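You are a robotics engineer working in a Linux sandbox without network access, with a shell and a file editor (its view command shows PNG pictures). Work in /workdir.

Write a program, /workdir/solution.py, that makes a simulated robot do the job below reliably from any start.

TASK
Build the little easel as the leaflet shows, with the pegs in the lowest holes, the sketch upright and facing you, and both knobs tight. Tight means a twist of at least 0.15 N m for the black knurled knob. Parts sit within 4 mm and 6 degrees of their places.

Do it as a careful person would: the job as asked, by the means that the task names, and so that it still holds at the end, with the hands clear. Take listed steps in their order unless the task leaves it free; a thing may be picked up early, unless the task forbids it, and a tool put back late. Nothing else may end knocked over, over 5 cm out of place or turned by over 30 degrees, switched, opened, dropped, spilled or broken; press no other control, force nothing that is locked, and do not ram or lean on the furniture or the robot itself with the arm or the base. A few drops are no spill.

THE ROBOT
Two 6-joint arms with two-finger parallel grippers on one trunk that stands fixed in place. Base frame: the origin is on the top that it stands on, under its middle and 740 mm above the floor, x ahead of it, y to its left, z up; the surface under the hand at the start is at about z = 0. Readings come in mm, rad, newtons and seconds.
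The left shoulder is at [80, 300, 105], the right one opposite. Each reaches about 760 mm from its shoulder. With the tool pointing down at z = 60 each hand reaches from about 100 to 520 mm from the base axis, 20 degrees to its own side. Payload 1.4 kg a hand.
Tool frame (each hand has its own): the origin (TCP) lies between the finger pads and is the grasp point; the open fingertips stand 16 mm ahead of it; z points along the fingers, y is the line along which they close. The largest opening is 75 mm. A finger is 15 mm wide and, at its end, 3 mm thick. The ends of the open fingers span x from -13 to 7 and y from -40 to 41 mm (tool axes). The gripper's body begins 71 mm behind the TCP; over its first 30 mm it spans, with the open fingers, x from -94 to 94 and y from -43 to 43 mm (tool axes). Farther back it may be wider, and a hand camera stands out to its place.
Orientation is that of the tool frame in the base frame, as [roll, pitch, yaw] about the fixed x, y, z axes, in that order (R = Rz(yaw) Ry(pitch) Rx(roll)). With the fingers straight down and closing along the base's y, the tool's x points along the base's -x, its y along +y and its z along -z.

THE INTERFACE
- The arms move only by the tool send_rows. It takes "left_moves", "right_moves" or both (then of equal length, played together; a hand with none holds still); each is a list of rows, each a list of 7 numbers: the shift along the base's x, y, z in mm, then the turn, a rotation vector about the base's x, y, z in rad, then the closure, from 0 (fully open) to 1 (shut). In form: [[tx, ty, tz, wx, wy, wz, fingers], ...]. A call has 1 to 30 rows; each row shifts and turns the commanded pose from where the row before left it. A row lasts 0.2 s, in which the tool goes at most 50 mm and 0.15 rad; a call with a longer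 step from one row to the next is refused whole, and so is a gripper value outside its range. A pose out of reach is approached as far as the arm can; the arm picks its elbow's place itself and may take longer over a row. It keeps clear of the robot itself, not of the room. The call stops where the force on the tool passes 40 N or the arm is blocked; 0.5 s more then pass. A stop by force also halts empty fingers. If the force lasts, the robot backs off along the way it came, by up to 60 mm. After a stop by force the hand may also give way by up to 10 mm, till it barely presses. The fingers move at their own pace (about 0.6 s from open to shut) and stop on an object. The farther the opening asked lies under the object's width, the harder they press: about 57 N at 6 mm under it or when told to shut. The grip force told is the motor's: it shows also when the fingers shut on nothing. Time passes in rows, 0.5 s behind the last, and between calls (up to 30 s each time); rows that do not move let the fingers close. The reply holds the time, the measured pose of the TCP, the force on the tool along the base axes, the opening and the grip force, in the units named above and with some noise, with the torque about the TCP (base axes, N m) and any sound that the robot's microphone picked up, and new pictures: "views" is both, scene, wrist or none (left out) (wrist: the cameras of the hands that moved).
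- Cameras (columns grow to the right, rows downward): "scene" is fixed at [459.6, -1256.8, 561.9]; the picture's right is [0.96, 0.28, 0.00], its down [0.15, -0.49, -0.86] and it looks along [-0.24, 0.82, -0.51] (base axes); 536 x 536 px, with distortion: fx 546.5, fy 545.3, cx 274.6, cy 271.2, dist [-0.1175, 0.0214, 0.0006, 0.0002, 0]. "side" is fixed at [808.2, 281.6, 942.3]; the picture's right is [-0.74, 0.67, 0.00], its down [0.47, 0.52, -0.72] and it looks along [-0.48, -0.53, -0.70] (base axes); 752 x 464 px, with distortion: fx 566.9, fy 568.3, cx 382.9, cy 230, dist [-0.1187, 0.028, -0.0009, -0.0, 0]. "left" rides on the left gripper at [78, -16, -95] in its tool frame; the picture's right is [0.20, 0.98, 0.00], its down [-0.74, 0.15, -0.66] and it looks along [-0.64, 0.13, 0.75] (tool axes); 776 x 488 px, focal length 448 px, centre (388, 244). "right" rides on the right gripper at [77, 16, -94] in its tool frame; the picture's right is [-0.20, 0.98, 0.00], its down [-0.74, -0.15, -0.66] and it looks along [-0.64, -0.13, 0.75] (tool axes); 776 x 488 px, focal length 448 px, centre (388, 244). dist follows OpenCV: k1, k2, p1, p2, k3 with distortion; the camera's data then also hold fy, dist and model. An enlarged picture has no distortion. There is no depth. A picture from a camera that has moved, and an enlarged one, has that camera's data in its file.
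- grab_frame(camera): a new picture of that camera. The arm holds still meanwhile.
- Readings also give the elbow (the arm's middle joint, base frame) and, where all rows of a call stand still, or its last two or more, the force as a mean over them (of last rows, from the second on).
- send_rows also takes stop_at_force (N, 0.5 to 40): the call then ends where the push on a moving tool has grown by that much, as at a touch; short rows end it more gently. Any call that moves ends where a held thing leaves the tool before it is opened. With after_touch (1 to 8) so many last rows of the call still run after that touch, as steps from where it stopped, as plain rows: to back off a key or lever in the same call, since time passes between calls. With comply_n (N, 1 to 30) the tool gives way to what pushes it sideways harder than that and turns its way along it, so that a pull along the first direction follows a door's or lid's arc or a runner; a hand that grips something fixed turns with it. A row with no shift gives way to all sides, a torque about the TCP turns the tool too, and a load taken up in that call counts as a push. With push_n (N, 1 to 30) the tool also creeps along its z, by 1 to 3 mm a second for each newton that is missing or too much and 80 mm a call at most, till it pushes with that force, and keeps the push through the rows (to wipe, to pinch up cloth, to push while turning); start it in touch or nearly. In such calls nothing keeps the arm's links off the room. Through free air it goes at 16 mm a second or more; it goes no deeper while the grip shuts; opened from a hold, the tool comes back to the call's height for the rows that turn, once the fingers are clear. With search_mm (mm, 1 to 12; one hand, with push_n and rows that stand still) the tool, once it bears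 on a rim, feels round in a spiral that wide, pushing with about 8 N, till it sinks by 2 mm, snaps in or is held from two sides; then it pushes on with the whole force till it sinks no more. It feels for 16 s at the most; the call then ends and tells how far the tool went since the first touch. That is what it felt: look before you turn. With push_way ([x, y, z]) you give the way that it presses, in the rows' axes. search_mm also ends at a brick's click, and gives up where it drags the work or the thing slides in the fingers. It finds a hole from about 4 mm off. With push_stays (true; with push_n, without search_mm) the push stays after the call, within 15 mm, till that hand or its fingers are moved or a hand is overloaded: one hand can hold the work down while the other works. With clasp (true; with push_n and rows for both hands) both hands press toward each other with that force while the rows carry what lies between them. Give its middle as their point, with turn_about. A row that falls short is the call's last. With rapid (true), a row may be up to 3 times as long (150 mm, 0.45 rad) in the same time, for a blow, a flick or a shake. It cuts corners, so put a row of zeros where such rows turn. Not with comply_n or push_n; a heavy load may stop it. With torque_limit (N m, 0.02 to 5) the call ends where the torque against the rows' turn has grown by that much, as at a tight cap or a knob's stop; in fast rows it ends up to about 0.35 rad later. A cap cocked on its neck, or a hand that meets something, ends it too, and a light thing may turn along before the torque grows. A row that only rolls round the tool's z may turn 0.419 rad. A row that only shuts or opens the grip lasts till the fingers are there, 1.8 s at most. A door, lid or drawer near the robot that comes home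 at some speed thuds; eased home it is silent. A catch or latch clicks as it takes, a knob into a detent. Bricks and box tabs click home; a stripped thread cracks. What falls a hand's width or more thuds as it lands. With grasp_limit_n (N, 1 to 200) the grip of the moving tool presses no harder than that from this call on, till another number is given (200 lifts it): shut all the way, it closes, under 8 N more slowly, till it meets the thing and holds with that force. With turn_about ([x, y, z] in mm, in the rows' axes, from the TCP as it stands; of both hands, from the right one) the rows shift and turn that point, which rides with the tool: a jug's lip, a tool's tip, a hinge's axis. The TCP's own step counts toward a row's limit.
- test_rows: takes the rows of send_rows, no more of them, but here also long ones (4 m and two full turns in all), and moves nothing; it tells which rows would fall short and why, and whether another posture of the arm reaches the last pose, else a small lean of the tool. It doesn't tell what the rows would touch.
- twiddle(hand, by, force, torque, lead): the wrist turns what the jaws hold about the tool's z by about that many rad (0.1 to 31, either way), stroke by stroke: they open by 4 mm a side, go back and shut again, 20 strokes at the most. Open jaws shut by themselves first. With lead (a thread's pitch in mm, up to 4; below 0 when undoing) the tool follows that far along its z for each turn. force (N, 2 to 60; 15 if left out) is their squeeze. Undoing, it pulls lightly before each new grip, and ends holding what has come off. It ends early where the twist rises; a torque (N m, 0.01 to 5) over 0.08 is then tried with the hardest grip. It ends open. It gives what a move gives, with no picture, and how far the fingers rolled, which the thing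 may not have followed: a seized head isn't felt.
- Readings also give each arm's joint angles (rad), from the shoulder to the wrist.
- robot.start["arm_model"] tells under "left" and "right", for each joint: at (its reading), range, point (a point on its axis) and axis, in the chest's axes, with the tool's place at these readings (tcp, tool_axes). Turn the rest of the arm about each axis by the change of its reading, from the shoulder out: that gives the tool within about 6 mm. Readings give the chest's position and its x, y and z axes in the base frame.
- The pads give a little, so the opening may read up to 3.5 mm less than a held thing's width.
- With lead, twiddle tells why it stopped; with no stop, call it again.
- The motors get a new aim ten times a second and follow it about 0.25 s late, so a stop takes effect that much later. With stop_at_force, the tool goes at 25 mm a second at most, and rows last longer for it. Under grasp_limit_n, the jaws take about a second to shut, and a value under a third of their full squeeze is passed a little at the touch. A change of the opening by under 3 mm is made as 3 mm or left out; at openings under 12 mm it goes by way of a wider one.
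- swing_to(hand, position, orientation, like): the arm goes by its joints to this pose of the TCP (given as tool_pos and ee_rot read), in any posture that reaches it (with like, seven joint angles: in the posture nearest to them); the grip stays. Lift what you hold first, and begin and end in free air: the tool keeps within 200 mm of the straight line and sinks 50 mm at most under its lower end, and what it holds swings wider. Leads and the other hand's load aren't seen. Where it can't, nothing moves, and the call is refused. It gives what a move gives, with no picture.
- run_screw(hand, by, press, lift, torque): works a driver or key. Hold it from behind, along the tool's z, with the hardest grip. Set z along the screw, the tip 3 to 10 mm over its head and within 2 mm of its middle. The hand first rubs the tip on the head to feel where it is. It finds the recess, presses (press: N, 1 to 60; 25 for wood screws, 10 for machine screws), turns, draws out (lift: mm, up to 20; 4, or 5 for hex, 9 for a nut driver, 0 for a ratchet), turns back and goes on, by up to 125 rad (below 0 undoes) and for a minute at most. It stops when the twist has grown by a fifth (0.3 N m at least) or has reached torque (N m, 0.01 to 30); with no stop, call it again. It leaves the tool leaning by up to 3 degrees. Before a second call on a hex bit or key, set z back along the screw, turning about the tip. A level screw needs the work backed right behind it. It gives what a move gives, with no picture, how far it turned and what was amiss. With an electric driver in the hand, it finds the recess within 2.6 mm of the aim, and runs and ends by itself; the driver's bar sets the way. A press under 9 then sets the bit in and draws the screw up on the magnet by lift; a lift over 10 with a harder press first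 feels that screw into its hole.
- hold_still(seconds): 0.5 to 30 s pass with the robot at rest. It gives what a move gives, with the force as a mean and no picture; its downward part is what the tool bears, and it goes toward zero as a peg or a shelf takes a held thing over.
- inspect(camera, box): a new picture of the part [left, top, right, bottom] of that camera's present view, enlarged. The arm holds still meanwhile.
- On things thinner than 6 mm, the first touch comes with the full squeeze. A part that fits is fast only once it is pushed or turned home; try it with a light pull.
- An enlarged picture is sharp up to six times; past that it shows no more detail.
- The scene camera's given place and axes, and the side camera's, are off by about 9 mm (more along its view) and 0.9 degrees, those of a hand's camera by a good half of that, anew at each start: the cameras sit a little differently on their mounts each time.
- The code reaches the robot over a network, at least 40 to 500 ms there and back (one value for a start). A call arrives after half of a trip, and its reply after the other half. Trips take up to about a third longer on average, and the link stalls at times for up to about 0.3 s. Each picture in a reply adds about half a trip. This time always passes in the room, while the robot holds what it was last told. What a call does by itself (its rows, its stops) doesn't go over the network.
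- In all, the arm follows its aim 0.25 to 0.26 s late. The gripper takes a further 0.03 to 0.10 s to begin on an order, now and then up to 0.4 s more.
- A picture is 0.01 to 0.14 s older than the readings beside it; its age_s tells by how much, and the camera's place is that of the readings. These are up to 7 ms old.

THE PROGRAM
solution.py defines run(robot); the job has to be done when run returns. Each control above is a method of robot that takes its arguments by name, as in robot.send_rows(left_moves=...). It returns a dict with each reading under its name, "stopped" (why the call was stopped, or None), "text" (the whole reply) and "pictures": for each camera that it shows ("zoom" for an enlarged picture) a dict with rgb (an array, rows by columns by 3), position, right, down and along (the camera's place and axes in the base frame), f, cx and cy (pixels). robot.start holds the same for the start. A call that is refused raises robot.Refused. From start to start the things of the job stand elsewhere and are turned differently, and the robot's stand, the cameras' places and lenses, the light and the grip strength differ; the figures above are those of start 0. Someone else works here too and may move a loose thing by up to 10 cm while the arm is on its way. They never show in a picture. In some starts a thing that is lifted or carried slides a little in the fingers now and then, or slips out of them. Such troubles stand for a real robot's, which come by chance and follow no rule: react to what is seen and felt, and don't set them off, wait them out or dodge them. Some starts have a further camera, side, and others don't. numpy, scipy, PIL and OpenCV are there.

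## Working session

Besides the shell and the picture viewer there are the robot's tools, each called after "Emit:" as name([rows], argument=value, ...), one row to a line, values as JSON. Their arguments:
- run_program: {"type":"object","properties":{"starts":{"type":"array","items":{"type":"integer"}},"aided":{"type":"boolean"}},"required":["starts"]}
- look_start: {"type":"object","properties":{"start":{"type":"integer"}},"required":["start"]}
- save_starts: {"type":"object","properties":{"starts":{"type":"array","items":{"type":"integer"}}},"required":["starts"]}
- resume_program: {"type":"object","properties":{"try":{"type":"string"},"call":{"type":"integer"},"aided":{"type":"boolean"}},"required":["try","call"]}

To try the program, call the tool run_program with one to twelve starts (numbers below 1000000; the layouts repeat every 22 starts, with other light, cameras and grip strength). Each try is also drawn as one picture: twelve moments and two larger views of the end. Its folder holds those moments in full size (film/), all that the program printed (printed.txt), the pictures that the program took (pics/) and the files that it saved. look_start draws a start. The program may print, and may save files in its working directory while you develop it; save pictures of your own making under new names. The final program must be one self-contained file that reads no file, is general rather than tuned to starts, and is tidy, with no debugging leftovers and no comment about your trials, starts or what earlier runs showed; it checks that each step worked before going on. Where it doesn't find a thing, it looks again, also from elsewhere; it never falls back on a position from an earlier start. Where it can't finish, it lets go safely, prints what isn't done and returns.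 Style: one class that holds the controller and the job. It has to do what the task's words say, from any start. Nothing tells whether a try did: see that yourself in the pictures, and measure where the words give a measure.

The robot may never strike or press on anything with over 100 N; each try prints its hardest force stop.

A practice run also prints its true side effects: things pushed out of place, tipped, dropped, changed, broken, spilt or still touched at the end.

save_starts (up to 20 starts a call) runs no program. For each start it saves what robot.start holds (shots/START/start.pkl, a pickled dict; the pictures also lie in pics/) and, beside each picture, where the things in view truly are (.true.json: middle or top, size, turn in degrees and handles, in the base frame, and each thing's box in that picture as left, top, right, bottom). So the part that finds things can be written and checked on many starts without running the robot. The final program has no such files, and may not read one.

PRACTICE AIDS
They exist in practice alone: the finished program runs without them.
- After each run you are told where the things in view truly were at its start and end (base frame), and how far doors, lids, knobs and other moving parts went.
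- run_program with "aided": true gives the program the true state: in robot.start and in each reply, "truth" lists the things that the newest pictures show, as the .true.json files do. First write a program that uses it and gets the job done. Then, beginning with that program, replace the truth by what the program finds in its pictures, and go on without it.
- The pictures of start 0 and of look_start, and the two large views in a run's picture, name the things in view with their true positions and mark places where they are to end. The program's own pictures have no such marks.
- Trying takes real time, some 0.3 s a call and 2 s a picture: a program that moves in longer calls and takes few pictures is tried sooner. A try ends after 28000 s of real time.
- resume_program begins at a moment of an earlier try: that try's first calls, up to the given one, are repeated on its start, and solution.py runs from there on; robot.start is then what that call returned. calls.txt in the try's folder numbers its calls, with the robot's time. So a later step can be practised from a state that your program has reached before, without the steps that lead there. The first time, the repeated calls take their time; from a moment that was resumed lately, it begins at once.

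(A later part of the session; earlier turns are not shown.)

```bash
cd /workdir && cat job.py
```

```text
from core import *


class Job(Core):
    def __init__(self, robot):
        super().__init__(robot)
        self.current = self.spot = self.origin = None
        self.calibrated = self.retrying = False
        self.mends = dict.fromkeys(ORDER, 0)
        self.tight = set()
        self.see_fingers(make_view(robot.start["pictures"]["right"]) | {"camera": "right"})
        self.spread_to(0)

    # ------------------------------------------------------------ finding

    def seek(self, view):
        """Refines the known things from a view, and seeks the lost ones in it."""
        self.orient(view)
        self.study(view, self.known())
        for name in PARTS:
            if name in self.lost and name != "leaflet":
                if self.study(view, [name]).get(name, 0) > 0.85 or name not in STOWED and self.find(view, name):
                    del self.lost[name]
            if "holder" in self.lost:
                break

    def survey(self, pan):
        """Looks over the table, stretch by stretch, till nothing is lost."""
        for q in SURVEY[[1, 0, 2, 3, 4]]:
            q = q + np.radians([pan + heading(self.pose("holder")), 0, 0, 0, 0, 0])
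            if self.lost and self.clearance(q, self.obstacles(), self.width, self.carried())[0] > 20:
                self.travel(chain(q)[6], 35)
                self.seek(self.picture("right"))
            if "holder" in self.lost:
                break
            if "leaflet" in self.lost:
                self.find_leaflet()

    def pursue(self):
        """Looks for lost things round where they were last seen."""
        for name, attempt in product(PARTS, range(3)):
            if self.lost.get(name) is not None:
                area = corners(-130, 130, -130, 130, 0, 20) + self.lost[name] * [1, 1, 0]
                self.behold(area, Z + np.r_[self.random.normal(size=2), 0] * attempt / 3)
                if attempt == 2 and name in self.lost:
                    self.lost[name] = None

    def behold(self, points, toward, skip=()):
        """Looks at these points of the room from about that side."""
        self.withdraw()
        self.travel(self.viewpoint(points, toward, skip), 35)
        self.seek(self.picture("right"))

    def calibrate(self):
        """Sees the things from several sides, which shows where the cameras are and how the arm errs."""
        for camera in list(self.fixed):
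            before = self.cover.copy(), dict(self.local)
            view = self.picture(camera, np.r_[self.outline("plinth"), self.outline("holder")])
            self.orient(view)
            shares = self.study(view, self.known())
            if sum(share > 0.75 for share in shares.values()) < max(len(shares) / 2, 2):
                self.cover, self.local = before
                self.fixed.remove(camera)
        for name, angle in (("plinth", 0), ("plinth", 120), ("holder", -60)):
            self.behold(self.outline(name), apply(turn(Z, angle), [0.6, 0, 1]), [name])
        self.find_leaflet()
        self.calibrated = True

    def regard(self, name):
        """Looks at a part with every camera; gives the shares of its edges that they show."""
        names = self.company(name)
        looks = [self.look(names)] + [self.look(names, camera, self.outline(name)) for camera in self.fixed]
        return [shares[name] for shares in looks if name in shares]

    def confirm(self, name):
        """Looks at a part from up to three sides. It is lost if they show that it is not there."""
        shares = []
        for _ in range(3):
            self.loosen(name, 0.5)
            toward = Z + np.r_[self.random.normal(size=2), 0] * (1 if self.parent[name] else 0.3)
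            self.withdraw()
            self.travel(self.viewpoint(self.outline(name), toward, [name]), 35)
            shares += self.regard(name)
            if max(shares, default=0) > 0.75:
                return
        if max(shares, default=1) < SEEN:
            self.lose(name)

    def lose(self, name):
        self.lost[name] = self.outline(name).mean(0)
        raise Setback(f"the {name} is not where it was")

    def miss(self, looks):
        """Gives up for lost a loose thing that these looks clearly do not show."""
        for name in PARTS:
            best = max((shares[name] for shares in looks if name in shares), default=1)
            if best < 0.4 and self.parent[name] is None and name not in ("holder", "leaflet") and not self.retrying:
                self.lose(name)

    def review(self):
        """Checks with the fixed cameras that the loose things still lie where they did."""
        points = np.concatenate([self.outline(name) for name in ["plinth"] + ORDER])
        self.miss([self.look(self.known(), camera, points) for camera in self.fixed])

    def locate(self):
        """Seeks what is lost, ever less strictly: round where it was, and all over the table."""
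        for pan, self.lenience in ((0, 0), (35, 0), (14, 0.05), (-14, 0.1), (0, 0.16), (45, 0.16)):
            self.pursue()
            if set(self.lost) - {"leaflet"}:
                self.survey(pan)
        if set(self.lost) - {"leaflet"}:
            raise Failure(f"nowhere to be seen: {', '.join(self.lost)}")

    # ------------------------------------------------------------ planning

    def mounted(self, name):
        return self.parent[name] == HOSTS[name] and name not in self.lost

    def seat(self, name):
        """Where a part belongs, going by the parts that carry it."""
        if name in BARS:
            level = np.clip(self.pose(name)[2, 3], SEATS[name][2, 3], 225)
            a, b = (apply(self.local[f"upright {i}"], level * Z) for i in (1, 2))
            return self.pose("plinth") @ flat(*(a + b)[:2] / 2, np.degrees(np.arctan2(a[0] - b[0], b[1] - a[1]))) @ SEATS[name]
        T = self.pose(HOSTS[name]) @ inv(SEATS.get(HOSTS[name], np.eye(4))) @ SEATS[name]
        if name in KNOBS:
            return T @ shift(*apply(inv(T) @ self.pose(f"upright {name[-1]}"), 231 * Z)[:2])
        return T

    def options(self, name):
        """A part's grasps in all its alike turns, with their costs."""
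        cost, G = map(np.array, zip(*GRASPS[kind(name)]))
        return np.repeat(cost[:, None], len(alike(name)), axis=1), alike(name) @ G[:, None]

    def pick_strain(self, name, T, G, cost, obstacles):
        """The cost of each grasp for taking a part from this pose, or for putting it there."""
        tool, width = (T @ G).reshape(-1, 4, 4), WIDTHS[kind(name)] + 14
        cost = cost.ravel() + np.where((tool[:, 2, 2] < -0.3) & (np.abs(tool[:, 2, 1]) < 0.3), 0, np.inf)
        poses = np.stack([tool, tool @ shift(z=-45), shift(z=40) @ tool], axis=1)
        if obstacles is not None:
            screens = [planes for solids, _, _ in obstacles for planes in solids]
            top = apply(T, WIRES[kind(name)]).mean(0) + 12 * Z
            cost += sum(4 * behind((poses[:, i] @ MOUNT)[:, :3, 3], top, screens, -8) for i in (0, 1))
        return self.strain(poses, obstacles, width, cost).reshape(G.shape[:-2])

    def seat_strain(self, name, G, cost, plinth):
        """The cost of each grasp for bringing a part to its seat, with the plinth at this pose."""
        placed = {"plinth": plinth} | {other: plinth @ SEATS[other] for other in ORDER[:ORDER.index(name)]}
        seat, lead, width = plinth @ SEATS[name], LEADS[kind(name)], WIDTHS[kind(name)]
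        tool = G.reshape(-1, 4, 4)
        poses = np.stack([seat @ tool, seat @ shift(z=lead.entry + lead.clear + 14) @ tool, seat @ tool @ shift(z=-30)], axis=1)
        return self.strain(poses, self.obstacles([name], placed), width + 8, cost.ravel()).reshape(cost.shape)

    def floor_room(self, name, poses):
        """For each pose of a part, how near it comes to other things on the table, or to the table's edge."""
        others = [self.outline(other) for other in PARTS if not self.rides(other, name)]
        points = np.concatenate(others + [skin(corners(-50, 50, -100, 100, 0, 5) + STAND, 15)])
        local = np.einsum("nji,nmj->nmi", poses[:, :3, :3], points[points[:, 2] < 32] - poses[:, None, :3, 3])
        low, high = WIRES[kind(name)].min(0), WIRES[kind(name)].max(0)
        room = (np.abs(local - (low + high) / 2) - (high - low) / 2).max(2).min(1)
        forward = (inv(self.pose("holder")) @ poses)[:, 0] @ np.c_[corners(*np.c_[low, high].ravel()), np.ones(8)].T
        beyond = forward.max(1) - 320
        return np.minimum(room, np.maximum(30 - beyond / 2, -beyond) if name == "plinth" else 10 - beyond)

    def plan(self, name):
        """How to take a part: the grasp, and its alike turn for the seat or else a spot where to take it anew."""
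        T, (cost, G) = self.pose(name), self.options(name)
        obstacles = self.obstacles([name])
        picks = self.pick_strain(name, T, G, cost, obstacles)
        seats = self.seat_strain(name, G, 0 * cost, self.pose("plinth"))
        way = np.abs(joints(T @ G)[:, :, None] - joints(self.pose("plinth") @ SEATS[name] @ G)[:, None]).sum(-1)
        total = picks[:, :, None] + seats[:, None] + 0.15 * way
        if np.isfinite(total.min()):
            i, a, b = np.unravel_index(total.argmin(), total.shape)
            return G[i, a], G[i, a] @ inv(G[i, b]), None
        first, second = ([i for i in np.argsort(c, axis=None)[:24] if np.isfinite(c.flat[i])] for c in (picks, seats + cost))
        if not first or not second:
            raise Setback(f"no grasp on the {name} suits")
        first, second = ((G.reshape(-1, 4, 4)[index], c.flat[index]) for index, c in ((first, picks), (second, seats + cost)))
        if kind(name) == "brace":
            first = first[0], first[1] + 3 * (first[0][:, :3, 1] @ second[0][0, :3, 1] < 0)
        lying = shift(-T[0, 3], -T[1, 3], -self.outline(name)[:, 2].min()) @ T
        spots = np.array([flat(*STAND[:2], pan) @ flat(reach, 0, yaw) @ lying
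                          for reach in range(220, 501, 30) for pan in range(-78, 71, 8) for yaw in range(0, 360, 15)])
        spots = spots[(inv(self.pose("holder")) @ spots)[:, 0, 3] > 0]
        room = self.floor_room(name, spots)
        spots, rough = spots[room > 18], 50 / room[room > 18]
        rough += (np.linalg.norm(spots[:, :2, 3] - T[:2, 3], axis=1) + np.linalg.norm(spots[:, :2, 3] - self.pose("plinth")[:2, 3], axis=1)) / 400
        base = rough + sum(self.pick_strain(name, spots[:, None] @ g, np.eye(4)[None, None].repeat(len(spots), 0).repeat(len(g), 1),
                                            np.tile(c, (len(spots), 1)), None).min(1) for g, c in (first, second))
        best = np.inf, None, None
        for number, i in enumerate(np.argsort(base)[:400]):
            if base[i] < best[0] - 1 - number / 15:
                down, up = (self.pick_strain(name, spots[i], g, c, obstacles) for g, c in (first, second))
                best = min(best, (rough[i] + down.min() + up.min(), first[0][down.argmin()], spots[i]), key=lambda item: item[0])
        if best[1] is None:
            raise Setback(f"there is no spot to take the {name} anew")
        return best[1], np.eye(4), best[2]

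    # ------------------------------------------------------------ taking and leaving

    def company(self, name, T=None):
        """A part, after the big things near it that help to place it in a picture."""
        at = (self.pose(name) if T is None else T)[:3, 3]
        near = [other for other in ("plinth", "holder", "upright 1", "upright 2", "ledge", "sketch", "clamp", "rail")
                if other != name and other not in self.lost and np.linalg.norm(self.outline(other) - at, axis=1).min() < 130]
        return near + [name]

    def expect(self, name, names, needed=SEEN):
        """Looks at things, among them a part that has to be where it is thought to be."""
        shares = self.look(names)
        if shares.get(name, 1) < needed:
            if self.parent[name] is None:
                self.lose(name)
            raise Setback(f"the {name} does not show as it should")
        self.miss([shares])

    def reach(self, name, G, width, spare=14):
        """Brings the open fingers round a part."""
        goal = self.pose(name) @ G
        mm, degrees = gap(self.pose("hand"), goal)
        if mm < 45 and self.pose("hand")[:3, 1] @ goal[:3, 1] > 0.98 and self.width > width + 3:
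            self.aim = self.reading
            self.follow([between(self.pose("hand"), goal, share) for share in np.linspace(0, 1, int(max(mm, degrees) / 5) + 2)[1:]])
            self.look(self.company(name))
        else:
            self.withdraw()
            self.spread_to(width + spare)
            self.travel(shift(z=15) @ goal @ shift(z=-45))
            self.expect(name, self.known(), SEEN if self.retrying or self.parent[name] else 0.75)
            self.go(self.pose(name) @ G @ shift(z=-22))
            self.expect(name, self.company(name))
            if spare < 10:
                self.settle(self.pose(name) @ G @ shift(z=-12), 0.9, 4)
            self.go(self.pose(name) @ G, 8)
        self.settle(self.pose(name) @ G, 1.3)

    def shut(self, name, width):
        if not -4.5 < self.grip(0, 25 if width == WIDTHS["trough"] else 200) - width < 2:
            raise Setback(f"the fingers missed the {name}")

    def take(self, name, G, turned):
        """Takes a part, which then lies between the pads, and lifts it."""
        self.reach(name, G, WIDTHS[kind(name)])
        self.shut(name, WIDTHS[kind(name)])
        self.attach(name, "hand")
        A = adjoint(G) * spread([0.5, 2, 0.5], [1.5, 1, 1.5])
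        self.cover[self.slot[name], self.slot[name]] += A @ A.T
        A = adjoint(inv(G))
        self.absorb("hand", name, inv(G), A.T @ np.diag(spread([30, 0.3, 30], [0.5, 30, 0.5]) ** -2) @ A)
        self.attach(name, "hand", turned)
        self.origin = self.pose(name)
        if not self.engaged(name):
            self.go(shift(z=40) @ self.pose("hand"), 10)

    def holding(self, name, T):
        """The tool's pose that has the held part at this pose."""
        return T @ inv(self.local[name])

    def check_hold(self, name, slip):
        """Allows for a slip of the held part."""
        if self.width < WIDTHS[kind(name)] - 4.5:
            raise Setback(f"the {name} has slipped out")
        self.loosen(name, slip)

    def withdraw(self):
        """Draws the open fingers back if they are near anything."""
        if self.clearance(self.angles(), self.obstacles(), self.width)[0] < 9:
            self.go(self.pose("hand") @ shift(z=-35))

    def put_down(self, name, spot):
        self.travel(self.holding(name, shift(z=25) @ spot))
        self.check_hold(name, 0.25)
        self.miss([self.look(self.known())])
        self.go(self.holding(name, shift(z=3) @ spot))
        self.settle(self.holding(name, shift(z=3) @ spot), 1.5, 1)
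        self.follow([self.holding(name, shift(z=-2) @ spot)], 3)
        T = self.pose(name)
        self.relax()
        self.grip(WIDTHS[kind(name)] + 10)
        self.lay(name, shift(*(T - spot)[:2, 3]) @ spot, 2, 2)
< truncated lines 282-486 >
...(self.company(name))
        self.go(self.pose(name) @ frame(-6 * way) @ G, 10)
        self.settle(self.pose(name) @ frame(-6 * way) @ G, 2, 1, 16 * Z)

    def nudge(self, name, point, way, depth):
        """Pushes a point of a part that far along a way, both given in the part's axes."""
        G = self.poke(name, point, way)
        self.approach(name, G, way)
        T = self.pose(name)
        self.follow([T @ G, pressing(T @ frame(depth * way) @ G, apply(T, point), T[:3, :3] @ way, 2)], 2.5)
        self.follow([T @ frame(-10 * way) @ G @ shift(z=-25)], 10)
        self.jolt()
        self.loosen(name)

    # ------------------------------------------------------------ the knobs
    # The wrist cannot point straight down this high, so it swings round the knob's axis instead of rolling.

    def sweep(self, name, G):
        """The widest swing round a knob that the tool can make in a grasp: how wide, and where it starts."""
        angles = np.arange(0, 360, 4)
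        q = joints(np.array([[self.seat(name) @ turn(Z, angle) @ shift(z=up) @ G for up in (-THREAD, 5)] for angle in angles]))
        free = (self.clearance(q[:, 0], self.obstacles([name]), 42, far=8.0) > 3.5) & (self.slack(q).min(1) > 5)
        length, last = max((np.argmin(np.r_[np.roll(free[::-1], -i), False]), -i) for i in range(len(free)))
        if length < 6:
            raise Setback(f"the wrist cannot turn the {name}")
        return 4 * (length - 1), angles[last - 1]

    def swing(self, name, G, start, end, pace, **options):
        """Swings the tool round a knob's axis, from one angle to another, once the fingers are where they are to be."""
        T = self.seat(name) @ shift(z=self.off_seat(name)[2])
        angles = np.linspace(start, end, int(abs(end - start) / pace) + 2)
        return self.send([self.aim] + [self.as_read(T @ turn(Z, angle) @ G) for angle in angles[1:]], 21, **options)

    def stroke(self, name, G, start, end, pace):
        """Grips a knob and turns it; tells whether it resisted."""
        before = self.pose("rail")
        self.spread_to(0)
        stopped = self.swing(name, G, start, end, pace, torque_limit=0.22)
        if not -4.5 < self.width - WIDTHS["knob"] < 2:
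            raise Setback(f"the fingers missed the {name}")
        self.local[name] = self.local[name] @ shift(z=(end - start) / 360 * (self.off_seat(name)[2] > -THREAD))
        self.loosen(name, 0.2)
        self.log("stroke", name, start, end, stopped, round(self.off_seat(name)[2] + THREAD, 2))
        if stopped or pace < 8:
            A = adjoint(self.relation("plinth", name)[0])[:, 5] * 0.12
            self.cover[self.slot["plinth"], self.slot["plinth"]] += np.outer(A, A)
            self.jolt()
            self.look(self.company(name))
        return bool(stopped) or wrap(heading(before) - heading(self.pose("rail"))) > 6

    def tighten(self, name):
        """Turns a knob in strokes till it lies on the rail and has resisted twice running."""
        self.current, resisted = name, 0
        for number in range(48):
            if number == 0 or resisted:
                (span, start), G = max(((self.sweep(name, G), G) for G in TWISTS), key=lambda item: item[0][0] - 15 * item[1][2, 2])
            if number % 4 == 0 or resisted:
                self.reach(name, inv(self.pose(name)) @ self.seat(name) @ shift(z=self.off_seat(name)[2]) @ turn(Z, start) @ G, 30)
            near = self.off_seat(name)[2] + THREAD < 1.3
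            for first, last in pairwise(np.linspace(start, start - span, 4 if near else 2)):
                stopped = self.stroke(name, G, first, last, 4 if near else 8)
                if stopped:
                    break
            resisted = resisted + 1 if stopped and first == start else int(stopped)
            self.spread_to(42)
            if stopped:
                self.send([self.aim, self.reading @ shift(z=-35)], 15)
            else:
                self.swing(name, G, start - span, start, 8)
            if resisted > (1 if near else 3):
                return self.tight.add(name)
        raise Setback(f"the {name} does not get tight")

    # ------------------------------------------------------------ turning the easel

    def carrying(self, T):
        """Where the easel's parts are if its plinth has this pose."""
        return {name: T @ self.relation("plinth", name)[0] for name in self.load("plinth")}

    def work_pose(self, names, front):
        """Where the plinth is to stand for these parts, with its front at about this angle to the arm."""
        now = self.pose("plinth")
        goals = []
        for reach in range(280, 391, 15):
            for pan in range(-32, 60, 4):
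                x, y = (flat(*STAND[:2], pan) @ shift(reach))[:2, 3]
                goals += [(abs(reach - 340) / 50 + abs(more) / 8 + np.hypot(x - now[0, 3], y - now[1, 3]) / 100,
                           x, y, pan + front + more) for more in (-6, 0, 6)]
        goals = np.array(goals)
        poses = np.array([flat(*goal[1:]) for goal in goals])
        cost = goals[:, 0] + 50 / self.floor_room("plinth", poses).clip(0.1)
        best = np.inf, None
        for i in np.argsort(cost)[:90]:
            if cost[i] < best[0] - 2.2 * len(names):
                grasps = [(name, *self.options(name)) for name in names]
                strain = min(cost for _, _, cost in self.holds(poses[i])) / 2
                if np.isfinite(strain):
                    strain += sum(self.seat_strain(name, G, c, poses[i]).min() for name, c, G in grasps)
                best = min(best, (cost[i] + strain, goals[i, 1:]), key=lambda item: item[0])
        if best[1] is None:
            raise Setback("there is no room to turn the easel")
        return best[1]

    def ways_to(self, goal):
        """Rows of poses that take the plinth to a place and heading, each with a cost that grows near other things."""
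        now = self.pose("plinth")
        start = np.array([*now[:2, 3], goal[2] + wrap(heading(now) - goal[2] - 60) + 60])
        share, ways = np.linspace(0, 1, 21)[:, None], []
        for attempt in range(60):
            aside = self.random.normal(size=3) * [1, 1, 0.3] * np.sqrt(attempt) * 7
            way = np.array([flat(*pose) for pose in start + share * (goal - start) + 4 * share * (1 - share) * aside])
            least = (self.floor_room("plinth", way) + 30 * (1 - share[:, 0]) ** 8).min()
            ways.append((0.6 * max(18 - least, 0) + np.abs(aside).sum() / 60, way))
        return sorted(ways, key=lambda item: item[0])

    def haul(self, goal):
        """The part to hold, the grasp and the poses that take the easel as far toward a goal as one hold can."""
        best = np.inf, None
        for number, (rough, way) in enumerate(self.ways_to(goal)):
            if rough + number / 6 - 14 < best[0] and rough < 25:
                worst = 0
                for step, T in enumerate(way[::4]):
                    holds = self.holds(T)
                    worst = np.maximum(worst, [cost for _, _, cost in holds])
                    if not np.isfinite(worst.min()):
                        break
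                    if step:
                        best = min(best, (rough + worst.min() - 4 * step, (*holds[worst.argmin()][:2], way[:4 * step + 1])),
                                   key=lambda item: item[0])
        return best[1]

    def holds(self, T):
        """The ways to hold the easel with its plinth at this pose: the part held, the grasp and its cost."""
        holds = []
        for name in [name for name in ORDER[1:3] if self.mounted(name)] or ["plinth"]:
            width, spare, grasps = HANDLES[kind(name)]
            cost, G = map(np.array, zip(*grasps))
            placed = self.carrying(T)
            poses = np.stack([placed[name] @ G, placed[name] @ G @ shift(z=-40)], axis=1)
            holds += zip([name] * len(G), G, self.strain(poses, self.obstacles([name], placed), width + spare, cost))
        return holds

    def slide(self, goal):
        """Slides the easel, in as many holds as it takes, to a place and heading."""
        for _ in range(5):
            mm, degrees = gap(self.pose("plinth"), flat(*goal))
            haul = (mm > 18 or degrees > 5) and self.haul(goal)
            if not haul:
                return
            name, G, way = haul
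            width, spare, _ = HANDLES[kind(name)]
            self.log("slide", name, len(way), goal, G[:3, 3])
            self.reach(name, G, width, spare)
            self.shut(name, width)
            self.attach("plinth", "hand")
            self.follow([self.holding("plinth", T) for T in way[1:]], 10)
            lag = inv(self.pose("plinth")) @ way[-1]
            self.follow([self.holding("plinth", way[-1] @ between(np.eye(4), lag, 0.8))], 8)
            T = self.pose("plinth")
            self.relax()
            self.grip(width + spare)
            self.believe("plinth", None, flat(*T[:2, 3], heading(T)), spread([5, 5, 0.3], [0.1, 0.1, 3]))
            self.go(self.pose("hand") @ shift(z=-45))
            self.look(["plinth"] + self.company("plinth")[:-1])

    def askew(self, T):
        """By how many degrees, clockwise, a plinth at this pose has to turn to face the robot."""
        return wrap(heading(T) - np.degrees(np.arctan2(-T[1, 3], -T[0, 3])) - 140) + 140

    def face_robot(self):
        """Swivels the easel by pushes on its plinth's corners till it faces the robot."""
        for _ in range(10):
            T = self.pose("plinth")
            if self.askew(T) < 10:
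                return
            options = []
            for (point, way, pivot), angle in product(SHOVES, range(10, 61, 10)):
                poses = np.array([T @ about(pivot, turn(Z, -part)) for part in np.linspace(0, angle, angle // 5 + 1)])
                room = self.floor_room("plinth", poses)
                cost = (abs(self.askew(poses[-1])) + 3 * np.clip(35 - room[2:], 0, None).max()
                        + abs(np.linalg.norm(poses[-1, :3, 3] - STAND) - 340) / 4)
                if room.min() > min(room[0] - 4, 12):
                    options.append((cost, np.array(point), way, poses))
            for _, point, way, poses in sorted(options, key=lambda option: option[0]):
                try:
                    G = self.poke("plinth", point, way, poses[-1])
                    break
                except Setback:
                    continue
            else:
                break
            self.log("shove", point, len(poses), self.askew(T))
            self.approach("plinth", G, way)
            poses = self.pose("plinth") @ inv(T) @ poses
            self.follow([pose @ frame(3 * way) @ G for pose in poses] + [poses[-1] @ frame(-12 * way) @ G @ shift(z=-40)], 11)
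            self.believe("plinth", None, poses[-1], spread([8, 8, 0.3], [0.1, 0.1, 4]))
            self.look(self.load("plinth"), "scene", self.outline("plinth"))
            self.look(self.load("plinth"))
        raise Setback("the easel does not come round to face the robot")

    # ------------------------------------------------------------ the whole job

    def make_room(self, name):
        """Slides the easel to where the arm can fit this part and those that follow."""
        names, front = next(stage for stage in STAGES if name in stage[0])
        T, (cost, G) = self.pose("plinth"), self.options(name)
        angle = wrap(heading(T) - np.degrees(np.arctan2(*(T[:3, 3] - STAND)[1::-1])) - front)
        if name == names[0] and front and abs(angle) > 12 or not np.isfinite(self.seat_strain(name, G, cost, T).min()):
            self.review()
            self.slide(self.work_pose(names[names.index(name):], front))

    def secure(self, name):
        """Mounts a part unless it is on, and sees to it that it sits."""
        self.current = name
        if not self.mounted(name):
            if not self.load():
                self.make_room(name)
            self.mount_part(name)
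            self.retrying = False
        for _ in range(4):
            if not self.sits(name) and self.mends[name] < 4:
                self.mend(name)

    def work(self):
        """Goes through all that is not done yet."""
        self.locate()
        if not self.calibrated:
            self.calibrate()
        for name in ORDER:
            self.secure(name)
        self.face_robot()
        for name in KNOBS:
            if name not in self.tight:
                self.tighten(name)
        self.face_robot()
        self.jolt()
        for side in (1, -1):
            self.behold(np.r_[self.outline("plinth"), self.outline("rail")], self.pose("plinth")[:3, :3] @ [1, side, 1], self.load("plinth"))
        for name in ORDER:
            self.secure(name)

    def recover(self):
        """Gets the hand clear after a setback and finds out how things stand."""
        self.retrying = True
        self.send([], 1)
        for name in self.load()[:1]:
            if name == "plinth":
                T = self.pose(name)
                self.grip(self.width + 8)
                self.lay(name, flat(*T[:2, 3], heading(T)), 8, 5)
            elif self.width < WIDTHS[kind(name)] - 4.5:
                self.lost[name] = self.outline(name).mean(0)
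                self.believe(name, HOSTS[name], inv(self.pose(HOSTS[name])) @ self.seat(name), spread([2, 2, 5], 2))
            elif self.engaged(name):
                return self.release(name)
            else:
                self.loosen(name)
                self.go(shift(z=20) @ self.pose("hand") @ shift(z=-10))
        if not self.load():
            self.grip(min(self.width + 8, 75))
            self.withdraw()
            self.spread_to(0)
        self.locate()
        self.jolt()
        self.confirm("plinth")
        if self.current and not self.load():
            self.confirm(self.current)

    def undone(self):
        return ([f"the {name} is not in its place" for name in ORDER if not (self.mounted(name) and self.sits(name))]
                + [f"the {name} is not tight" for name in KNOBS if name not in self.tight]
                + ["the sketch does not face the robot"] * bool(abs(self.askew(self.pose("plinth"))) > 40))

    def retreat(self):
        """Puts back what the hand holds, and takes the hand away from the work."""
        for name in self.load()[:1]:
            self.put_down(name, self.origin)
        self.withdraw()
        self.travel(chain(SURVEY[0])[6], 35)

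    def run(self):
        for attempt in range(16):
            try:
                if attempt:
                    self.recover()
                self.work()
                break
            except (Setback, self.robot.Refused) as setback:
                print(f"setback: {setback}")
            except Failure as failure:
                print(failure)
                break
        try:
            self.retreat()
        except (Setback, self.robot.Refused) as setback:
            print(f"setback: {setback}")
        print("; ".join(self.undone()) or "the easel is built")
```

```bash
cd /workdir && sed -n 280,490p job.py
```

```text
        self.grip(WIDTHS[kind(name)] + 10)
        self.lay(name, shift(*(T - spot)[:2, 3]) @ spot, 2, 2)
        self.look(self.company(name))

    def fetch(self, name):
        """Gets a part into the hand so that it can be brought to its seat."""
        for _ in range(3):
            if self.parent[name] != "hand":
                G, turned, self.spot = self.plan(name)
                self.take(name, G, turned)
            if self.spot is None:
                return
            self.put_down(name, self.spot)
        raise Setback(f"the {name} cannot be taken as its seat needs")

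    # ------------------------------------------------------------ fitting

    def off_seat(self, name):
        d = untwist(inv(self.seat(name)) @ self.pose(name))
        return np.r_[d[:3], np.degrees(d[3:])]

    def engaged(self, name):
        """Whether a part has found its way in."""
        off, lead = self.off_seat(name), LEADS[kind(name)]
        return -8 < off[2] < lead.entry - (lead.rise + depth_of(lead)) / 2 and np.hypot(*off[:2]) < 4

    def sits(self, name):
        off = self.off_seat(name)
        return off[2] < (2 if kind(name) == "peg" else 2.8) and np.hypot(*off[:2]) < 3.5 and np.hypot(*off[3:5]) < 6

    def look_at_seat(self, name, all_round=False, slip=0.05):
        """Looks at the held part and at where it goes, with the hand's camera or with all."""
        top = self.seat(name) @ shift(z=np.clip(self.off_seat(name)[2], 0, LEADS[kind(name)].entry))
        points = np.r_[apply(top, corners(-30, 30, -30, 30, -50, 30)), self.outline(name)]
        self.check_hold(name, slip)
        names = self.company(name, top)
        looks = [self.look(names)]
        if all_round or min(looks[0].values(), default=0) < SEEN:
            looks += [self.look(names, camera, points) for camera in self.fixed]
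        for carrier in ("plinth", "hand"):
            if max([shares[other] for shares in looks for other in shares if self.rides(other, carrier)], default=1) < SEEN:
                raise Setback(f"the {name} and the easel do not show as they should")

    def hover(self, name, pose):
        """Brings the held part to a pose, seen from its seat, by what the cameras show."""
        tip = self.local[name][:3, 3]
        self.go(self.holding(name, self.seat(name) @ pose), 10)
        for number in range(3):
            self.settle(self.holding(name, self.seat(name) @ pose), 1.0, 2, tip)
            self.look_at_seat(name, number == 0)
            miss = (inv(self.seat(name)) @ self.pose(name) - pose)[:3, 3]
            self.log("hover", name, miss)
            if np.linalg.norm(miss * [1, 1, 0.6]) < 1.5:
                break
        self.settle(self.holding(name, self.seat(name) @ pose), 1.0, 1, tip)

    def lead(self, name, way, pace):
        """Moves the held part along a way like that of lead_in, and allows for what its touch may have shifted."""
        seat = self.seat(name)
        self.follow([pressing(self.holding(name, seat @ pose), apply(seat @ pose, point), -seat[:3, 2], depth)
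                     for pose, depth, point in way], pace)
        self.jolt()

    def jolt(self):
        """Allows for what a touch may have shifted on the easel."""
        self.loosen("plinth", 0.15)
        for other in self.load("plinth"):
            self.loosen(other, 0.1 if kind(other) in ("trough", "brace", "plinth") else 0.4)
        self.bind()

    def bind(self):
        """Takes in that the uprights run through the holes of the bars that are on."""
        for (name, (height, play)), (number, y) in product(BARS.items(), enumerate(POSTS, 1)):
            if self.mounted(name):
                T, hole = self.relation(f"upright {number}", name)[0], np.array([0, y, height])
                A = adjoint(frame(-hole))[:2] / play
                self.absorb(f"upright {number}", name, shift(*-apply(T, hole)[:2]) @ T, A.T @ A)

    def push_home(self, name):
        """Pushes a part that has found its way in down to its seat, wiggling it where it sticks."""
        before, stalls = np.inf, 0
        floor = shift(z=9 * (name == "clamp" and not self.mends[name]))
        for _ in range(12):
            now = inv(self.seat(name) @ floor) @ self.pose(name)
            left = now[2, 3]
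            stalls += left > before - 2
            if left < 1.4 + 0.6 * stalls or stalls > 3:
                break
            before, goal = left, frame(now[:3, 3] * max(1 - LEADS[kind(name)].stroke / left, 0))
            wiggle, way = 0.7 * stalls + (kind(name) == "peg"), []
            for share in np.arange(1, 13) / 12:
                aside = wiggle * (share < 1) * np.array([np.cos(4 * np.pi * share), np.sin(4 * np.pi * share)])
                pose = frame(between(now, goal, share)[:3, 3], between(now, goal, min(3 * share, 1))[:3, :3])
                way.append((floor @ shift(*aside) @ pose, 2 * (stalls > 0 or pose[2, 3] < 0.5), np.zeros(3)))
            self.relax()
            self.lead(name, way, 6)
            self.look_at_seat(name, kind(name) == "ledge", 0.15)
            self.log("pushed", name, self.off_seat(name))

    def insert(self, name):
        """Leads the held part into its seat."""
        lead = LEADS[kind(name)]
        ways = [lead_in(name, (x, y)) for x in lead.sides for y in WAYS]
        tools = self.seat(name) @ np.array([[way[0][0], way[-3][0]] for way in ways]) @ inv(self.local[name])
        cost = self.strain(tools, self.obstacles(), self.width)
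        if not np.isfinite(cost.min()):
            cost = self.strain(tools)
        if not np.isfinite(cost.min()) and kind(name) not in ("peg", "sketch"):
            self.spot = self.origin
            raise Setback(f"the {name} lies askew in the fingers")
        if lead.rise:
            cost += [20 * (way[0][2] @ inv(self.local[name])[:3, 2] < 0) for way in ways]
        ways = [ways[i] for i in np.argsort(cost) if cost[i] <= cost.min() + 10]
        self.log("ways", cost)
        above = self.seat(name) @ shift(z=lead.clear + 14) @ ways[0][0][0]
        self.travel(self.holding(name, above))
        self.look_at_seat(name, True, 0.25)
        if lead.clear:
            self.settle(self.holding(name, self.seat(name) @ shift(z=lead.clear + 8) @ ways[0][0][0]), 2, 2, self.local[name][:3, 3])
        for attempt in range(8):
            aside = shift(*self.random.normal(size=2) * min(attempt / 3, 1))
            way = [(aside @ pose, depth, point) for pose, depth, point in ways[attempt % len(ways)]]
            self.hover(name, way[0][0])
            self.lead(name, way[1:], 2.5)
            self.look_at_seat(name, bool(lead.rise), 0.15)
            self.log("led in", name, self.off_seat(name))
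            if self.engaged(name):
                return
            self.relax()
            self.follow([self.holding(name, self.seat(name) @ shift(z=lead.entry + 5))], 6)
        raise Setback(f"the {name} does not go in")

    def release(self, name):
        """Lets go of a part in its seat and sees whether it stays there."""
        left = max(self.off_seat(name)[2], 0)
        T = inv(self.pose(HOSTS[name])) @ self.seat(name) @ shift(z=left / 2)
        if kind(name) != "peg":
            self.relax()
        self.grip(WIDTHS[kind(name)] + 10)
        self.believe(name, HOSTS[name], T, spread([1, 1, 2 + left / 2], 1.5))
        self.jolt()
        self.go(self.pose("hand") @ shift(z=-40))
        if max(self.regard(name), default=0) < 0.75:
            self.confirm(name)

    def mount_part(self, name):
        self.fetch(name)
        if name in KNOBS:
            span, start = self.sweep(name, inv(self.local[name]))
            self.attach(name, "hand", turn(Z, -start))
        if not self.engaged(name):
            self.insert(name)
        self.push_home(name)
        if not self.engaged(name):
            raise Setback(f"the {name} has come out again")
        if name in KNOBS:
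            self.swing(name, inv(self.local[name]), 0, -span, 8)
        self.release(name)

    def mend(self, name):
        """Has a second look at a part that seems not to sit right, and helps it home."""
        self.confirm(name)
        if self.sits(name):
            return
        self.mends[name] += 1
        self.log("MEND", name, self.off_seat(name))
        if kind(name) == "peg":
            self.nudge(name, 55 * Z, -Z, self.off_seat(name)[2] + 1)
        elif name == "clamp" and self.mends[name] != 3:
            beside = apply(self.relation("clamp", "sketch")[0], 100 * Z)[0] - 19
            way = -X * np.copysign(1, beside) * (-1 if self.mends[name] == 2 and abs(beside) < 1.5 else 1)
            self.nudge("sketch", 15 * Y + 58 * Z - 3 * way, way, 3.2 + 0.58 * abs(beside))
            self.loosen(name)
        else:
            return self.mount_part(name)
        self.regard(name)

    def poke(self, name, point, way, end=None):
        """The tool's pose on a part for pushing a point of it along a way, and on to a pose, with the shut fingers."""
        T = self.pose(name)
        R = Rotation.random(12000, random_state=self.random).as_matrix()
        R = R[R[:, :, 2] @ way > (0.57 if kind(name) == "peg" else 0.34)]
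        tips = R @ corners(-7, 4.5, -3.3, 3.3, 16, 16).T
        ahead = way @ tips
        weight = np.exp(ahead - ahead.max(1, keepdims=True))
        touch = (tips * weight[:, None]).sum(2) / weight.sum(1, keepdims=True)
        G = np.tile(np.eye(4), (len(R), 1, 1))
        G[:, :3] = np.concatenate([R, (point - touch - np.outer(ahead.max(1) - touch @ way, way))[:, :, None]], axis=2)
        poses = np.stack([T @ frame(6 * way) @ G, T @ frame(-10 * way) @ G @ shift(z=-25)], axis=1)
        cost = 2 * (1 - R[:, :, 2] @ way) + 0.15 * np.abs(joints(T @ G) - self.angles()).sum(1)
        if end is not None:
            poses = np.stack([poses[:, 1], T @ G], axis=1)
            cost = self.strain((end @ G)[:, None], cost=cost)
        best = np.argsort(self.strain(poses, cost=cost))[:150]
        cost = self.strain(poses[best], self.obstacles([name]), 0, cost[best])
        if end is not None:
            cost = self.strain((end @ G[best])[:, None], self.obstacles([name], self.carrying(end)), 0, cost)
        if not np.isfinite(cost.min()):
            raise Setback(f"the fingertips cannot get at the {name}")
        return G[best[cost.argmin()]]

    def approach(self, name, G, way):
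        """Brings the shut fingertips to just short of their place on a part."""
        self.withdraw()
        self.spread_to(0)
        self.travel(self.pose(name) @ frame(-10 * way) @ G @ shift(z=-25))
        self.look(self.company(name))
        self.go(self.pose(name) @ frame(-6 * way) @ G, 10)
        self.settle(self.pose(name) @ frame(-6 * way) @ G, 2, 1, 16 * Z)

    def nudge(self, name, point, way, depth):
```

```bash
cd /workdir && sed -n 1,290p core.py
```

```text
from itertools import pairwise, product
from things import *


class Setback(Exception):
    """A step did not go as it should."""


class Failure(Exception):
    """The job cannot be finished."""


class Core:
    def __init__(self, robot):
        self.robot = robot
        self.random = np.random.default_rng(1)
        self.closure = 0.0
        self.note(robot.start)
        self.aim = self.reading
        names = PARTS + ["scene", "side", "right", "zero", "flex", "play"]
        self.slot = {name: slice(6 * i, 6 * i + 6) for i, name in enumerate(names)}
        self.cover = np.zeros((6 * len(names),) * 2)
        self.parent, self.local = {"hand": None}, {}
        pictures = robot.start["pictures"]
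        self.mount = inv(self.reading) @ camera_pose(pictures["right"])
        self.believe("zero", None, np.zeros(6), np.radians([1.5] * 3 + [2.2] * 3))
        self.believe("flex", None, FLEX.copy(), np.radians([0.01, 0.06, 0.08, 0.25, 0.25, 0.3]))
        self.believe("play", None, np.zeros(6), PLAY)
        self.believe("right", "hand", self.mount, spread(5, 0.6))
        self.lens = {name: {key: value for key, value in picture.items() if key != "rgb"} | {"size": picture["rgb"].shape}
                     for name, picture in pictures.items()}
        self.fixed = [name for name in ("scene", "side") if name in pictures]
        for name in self.fixed:
            self.believe(name, None, camera_pose(pictures[name]), spread([8, 8, 14], 0.9))
        self.lenience = 0.0
        self.lost = {name: None for name in PARTS if name not in STOWED}
        for name in PARTS:
            self.believe(name, "holder" if name in STOWED else None, STOWED.get(name, UNSEEN), spread([0.5, 0.5, 0.2], 1))

    # ------------------------------------------------------------ what is where
    # One Kalman filter holds the arm's errors, the cameras' places and every part's pose on its parent.

    def note(self, reply):
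        self.reading = frame(reply["right_tool_pos"], Rotation.from_euler("xyz", reply["right_ee_rot"]).as_matrix())
        self.width = max(reply["right_gripper_width"], 0.0)
        return reply

    def believe(self, name, parent, value, doubt):
        """Starts an estimate afresh, with deviations or a covariance for its doubt."""
        slot = self.slot[name]
        self.parent[name], self.local[name] = parent, value
        self.cover[slot, :] = self.cover[:, slot] = 0
        self.cover[slot, slot] = np.diag(doubt ** 2) if doubt.ndim == 1 else doubt

    def lay(self, name, T, mm, degrees):
        """Starts afresh the estimate of a thing that lies on the table."""
        self.believe(name, None, T, room_doubt(name, T, [mm, mm, 0.3], [0.1, 0.1, degrees]))

    def loosen(self, name, share=1.0):
        """Adds to a thing's doubt a share of how it may have moved unnoticed: slipped, been pushed or settled."""
        parent, T = self.parent[name], self.local[name]
        if parent == "hand":
            A = adjoint(inv(T)) * spread([4, 0.3, 4], [0.8, 6, 0.8])
            doubt = A @ A.T
        elif parent is None:
            doubt = room_doubt(name, T, [10, 10, 0.2], [0.1, 0.1, 5])
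        else:
            doubt = np.diag(spread(*LOOSENESS.get(kind(name), ([0.7, 0.7, 3], 1.5))) ** 2)
        self.cover[self.slot[name], self.slot[name]] += share ** 2 * doubt

    def bend(self, q):
        """By how much the joints truly stand beyond their readings."""
        return self.local["zero"] + self.local["play"] + self.local["flex"] * burden(q)

    def angles(self):
        q = joints(self.reading)
        return q + self.bend(q)

    def track(self, name):
        """A thing's pose in the room, and how it changes with the filter's state."""
        T, J = np.eye(4), np.zeros((6, len(self.cover)))
        if name is None:
            return T, J
        if name == "hand":
            q = self.angles()
            F = chain(q)
            near = inv(F[6]) @ F[:6]
            axes = near[np.arange(6), :3, AXES]
            J[:, self.slot["zero"]] = J[:, self.slot["play"]] = np.c_[cross(near[:, :3, 3], axes), axes].T
            J[:, self.slot["flex"]] = J[:, self.slot["zero"]] * burden(q)
            return F[6], J
        T, J = self.track(self.parent[name])
        J = adjoint(inv(self.local[name])) @ J
        J[:, self.slot[name]] += np.eye(6)
        return T @ self.local[name], J

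    def pose(self, name):
        return self.track(name)[0]

    def relation(self, base, name):
        (A, JA), (B, JB) = self.track(base), self.track(name)
        T = inv(A) @ B
        return T, JB - adjoint(inv(T)) @ JA

    def attach(self, name, parent, alike=np.eye(4)):
        """From now on the thing rides with this parent; alike turns its axes in a way that its shape does not show."""
        A = np.eye(len(self.cover))
        T, J = self.relation(parent, name)
        self.parent[name], self.local[name], A[self.slot[name]] = parent, T @ alike, adjoint(inv(alike)) @ J
        self.cover = A @ self.cover @ A.T

    def absorb(self, base, name, pose, info, pull=np.zeros(6)):
        """Takes in a measured pose of one thing seen from another."""
        applied = np.zeros(len(self.cover))
        for _ in range(3):
            T, H = self.relation(base, name)
            gain = self.cover @ H.T @ np.linalg.inv(np.eye(6) + info @ H @ self.cover @ H.T)
            step = gain @ (info @ (untwist(inv(T) @ pose) + H @ applied) + pull) - applied
            applied += step
            for key, value in self.local.items():
                change = step[self.slot[key]]
                self.local[key] = value + change if value.ndim == 1 else value @ twist(change)
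        self.cover = self.cover - gain @ info @ H @ self.cover
        self.cover = (self.cover + self.cover.T) / 2

    def shake(self, before):
        """After a move, the joints' small play no longer is what it was."""
        turned = np.degrees(np.abs(joints(before) - joints(self.reading)))
        keep = np.exp(-np.minimum(turned, 0.5) / 3 - turned / 20)
        slot = self.slot["play"]
        self.local["play"] = keep * self.local["play"]
        self.cover[slot, :] *= keep[:, None]
        self.cover[:, slot] *= keep
        self.cover[slot, slot] += np.diag((1 - keep ** 2) * PLAY ** 2)

    def known(self):
        return [name for name in PARTS if not any(self.rides(name, other) for other in self.lost)]

    def rides(self, name, carrier):
        return name is not None and (name == carrier or self.rides(self.parent[name], carrier))

    def load(self, carrier="hand"):
        """All that rides on a carrier, each thing after those that carry it."""
        riders = [name for name in PARTS if self.parent[name] == carrier]
        return [carrier] * (carrier != "hand") + [name for rider in riders for name in self.load(rider)]

    def bearer(self, name):
        """The thing on the table or in the hand that carries this one, or the thing itself."""
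        return name if self.parent[name] in (None, "hand") else self.bearer(self.parent[name])

    def assembly(self, names):
        """The shape of several things together, in the first one's frame."""
        return shape(SHAPES[kind(names[0])], *[placed(SHAPES[kind(name)], self.relation(names[0], name)[0]) for name in names[1:]])

    def outline(self, name):
        return apply(self.pose(name), WIRES[kind(name)])

    # ------------------------------------------------------------ seeing

    def screens(self, camera, skip):
        """The solids that may hide things from a camera, in the camera's frame."""
        F, eye = chain(self.angles()), inv(self.pose(camera))
        bodies = [(SHAPES[kind(name)]["solids"], self.pose(name)) for name in self.known() if name not in skip]
        bodies += [([planes], F[link] @ shift(y=side * self.width / 2)) for link, side, planes, _ in ARM[2 * (camera == "right"):]]
        return [planes for solids, T in bodies for planes in moved(solids, eye @ T)]

    def picture(self, camera, points=None):
        """A view from that camera, enlarged round these points of the room where that shows more."""
        lens = self.lens[camera]
        size = np.array(lens["size"][1::-1], float)
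        zoom = 1.0
        if points is not None:
            seen = apply(inv(self.pose(camera)), points)
            ray = (seen[:, :2] / np.maximum(seen[:, 2:], 1)).clip(-1, 1)
            ray *= 1 + (lens["dist"][0] if lens.get("dist") is not None else 0) * (ray ** 2).sum(1, keepdims=True)
            uv = (ray * lens["f"] + [lens["cx"], lens["cy"]]).clip(0, size)
            zoom = min(6.0, (size / (np.ptp(uv, axis=0) + 0.05 * lens["f"])).min(), seen[:, 2].mean() / lens["f"] / 0.2)
        if zoom < 1.3:
            picture = self.robot.grab_frame(camera=camera)["pictures"][camera]
        else:
            half = size / zoom / 2
            middle = np.clip((uv.min(0) + uv.max(0)) / 2, half, size - half)
            window = [int(round(value)) for value in np.r_[middle - half, middle + half]]
            picture = self.robot.inspect(camera=camera, box=window)["pictures"]["zoom"]
        view = make_view(picture) | {"camera": camera}
        if camera == "right":
            self.reading = view["pose"] @ inv(self.mount)
        return view

    def match(self, view, names, model=None, hint=0):
        """Fits things, as one, to a view from where they are believed to be; the hint is what a glance has told."""
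        T, H = self.relation(view["camera"], names[0])
        cover = np.linalg.inv(np.linalg.inv(1.5 * H @ self.cover @ H.T + np.diag(spread(0.2, 0.06) ** 2)) + hint)
        screens = [] if names == ["hand"] else self.screens(view["camera"], names)
        return fit(view, model or self.assembly(names), T, cover, screens)

    def accept(self, view, name, found, mm=0.15, degrees=0.1):
        """Takes in a fit, allowing for flaws of the model and the lens."""
        flaws, ray = np.diag(spread(mm, degrees) ** 2), inv(found["pose"])[:3, 3]
        flaws[:3, :3] += np.outer(ray, ray) * (0.2 / np.ptp(WIRES.get(kind(name), 100 * np.eye(3)), axis=0).max()) ** 2
        soften = np.linalg.inv(np.eye(6) + found["info"] @ flaws)
        self.absorb(view["camera"], name, found["pose"], soften @ found["info"], soften @ found["pull"])

    def orient(self, view):
        """Finds roughly how a view lies from all that it shows together, so that no thing is taken for its neighbour."""
        eye = inv(self.pose(view["camera"]))
        names = [name for name in self.known() if not self.rides(name, "hand") and name != "leaflet"
                 and in_picture(view, pixels(view, apply(eye, self.outline(name)))).mean() > 0.25]
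        if len(names) > 1:
            found = self.match(view, names)
            self.log("   orient", names, round(found["share"], 2), found["pieces"], round(found["odds"], 1))
            if found["share"] > 0.5 and found["pieces"] > 30:
                self.accept(view, names[0], found, 2.5, 0.6)

    def catch_up(self, view, name, found):
        """Seeks a thing that fits badly farther off, first alone and then with what carries it."""
        needed = max(0.7, found["share"] + (-0.02 if found["odds"] > 4 else 0.12))
        for thing, share in ((name, 1), (self.bearer(name), 2)):
            if thing != "holder":
                cover = self.cover.copy()
                self.loosen(thing, share)
                wider = self.match(view, self.load(thing))
                moved_by = max(gap(wider["pose"], self.relation(view["camera"], thing)[0]))
                if wider["pieces"] >= 14 and wider["share"] > needed and moved_by > 2 * (share - 1):
                    self.log("   wider", thing, share, round(moved_by, 1))
                    if thing == name:
                        return wider
                    self.accept(view, thing, wider)
                    return self.match(view, [name])
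                self.cover = cover
        return found

    def study(self, view, names):
        """Refines the named things from a view. Gives the share of its edges that each shows, unless it is hidden."""
        shares = {}
        for name in names:
            found = self.match(view, [name])
            if found["pieces"] >= 10 and (found["share"] < 0.8 or found["odds"] > 4):
                found = self.catch_up(view, name, found)
            self.trace(view, name, found)
            if found["pieces"] >= 10 or found["share"] > 0.8:
                shares[name] = found["share"] * (found["odds"] < 5.5)
                if shares[name] > SEEN:
                    self.accept(view, name, found)
        return shares

    def look(self, names, camera="right", points=None):
        return self.study(self.picture(camera, points), names)

    def hidden(self, view, name):
        """The pixels that the arm and the other known things cover."""
        F, eye = chain(self.angles()), inv(self.pose(view["camera"]))
        clouds = [apply(eye, self.outline(other)) for other in self.known() if not self.rides(other, name)]
        clouds += [apply(eye @ F[link], points + Y * side * self.width / 2)
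                   for link, side, _, points in ARM[2 * (view["camera"] == "right"):]]
        mask = np.zeros(view["rgb"].shape[:2], np.uint8)
        for points in clouds:
            if (points[:, 2] > 10).sum() > 2:
                cv2.fillConvexPoly(mask, cv2.convexHull(pixels(view, points[points[:, 2] > 10]).astype(np.int32)), 1)
        return mask > 0

    def glance(self, view, name, rest):
        """The likeliest poses of a thing that rests on the table in this way, going by colour alone."""
        eye, hidden = inv(self.pose(view["camera"])), self.hidden(view, name)
        points = apply(rest, wire(SHAPES[kind(name)]["body"]))
        middle, cell = np.r_[(points.min(0) + points.max(0))[:2] / 2, 0], 4.0
        table = np.moveaxis(np.mgrid[-200:820:cell, -1000:350:cell, 0:1], 0, 3)[:, :, 0]
        holder = self.pose("holder")
        ahead, top = apply(inv(holder), table)[..., 0], min(points[:, 2].max(), 20)
        tint = np.dstack([tints(view["rgb"]), ~hidden]).astype(np.float32)
        high, low = (cv2.remap(tint, pixels(view, apply(eye, table + height * Z)).astype(np.float32), None, cv2.INTER_LINEAR)
                     for height in (top, 0))
        inside = likeness(high[..., :2], TINTS[kind(name)]) * high[..., 2]
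        around = np.maximum(*(likeness(level[..., :2], TINTS["table"]) * level[..., 2] for level in (high, low)))
        near = cv2.blur(inside, (3, 3) if np.ptp(points, axis=0)[:2].min() < 40 else (11, 11))
        places = np.argwhere((near > 0.1) & (ahead > TABLE[0]) & (ahead < TABLE[1]))
        if not len(places):
            return
        score, headings = footprints(inside, around, places, (points - middle)[:, :2], heading(holder) + np.arange(-90, 90, 6), cell)
        places, whole, flip = table[tuple(places.T)], apply(rest, WIRES[kind(name)]), about(middle, turn(Z, 180))
        for _ in range(3):
            at = score.argmax()
            T = flat(*places[at, :2], headings[at]) @ frame(-middle)
            uv = pixels(view, apply(eye @ T, np.r_[whole, apply(flip, whole)]))
            shown = (~hidden[tuple(uv[in_picture(view, uv)].astype(int).T[::-1])]).sum() / len(uv)
            self.log("   glance", name, places[at, :2], headings[at], score[at].round(2), round(shown, 2))
            if shown > 0.35 and score[at] > 0.62 * shown:
                yield T @ rest, inv(rest) @ flip @ rest, shown
            score[np.linalg.norm(places - places[at], axis=1) < 35] = 0
```

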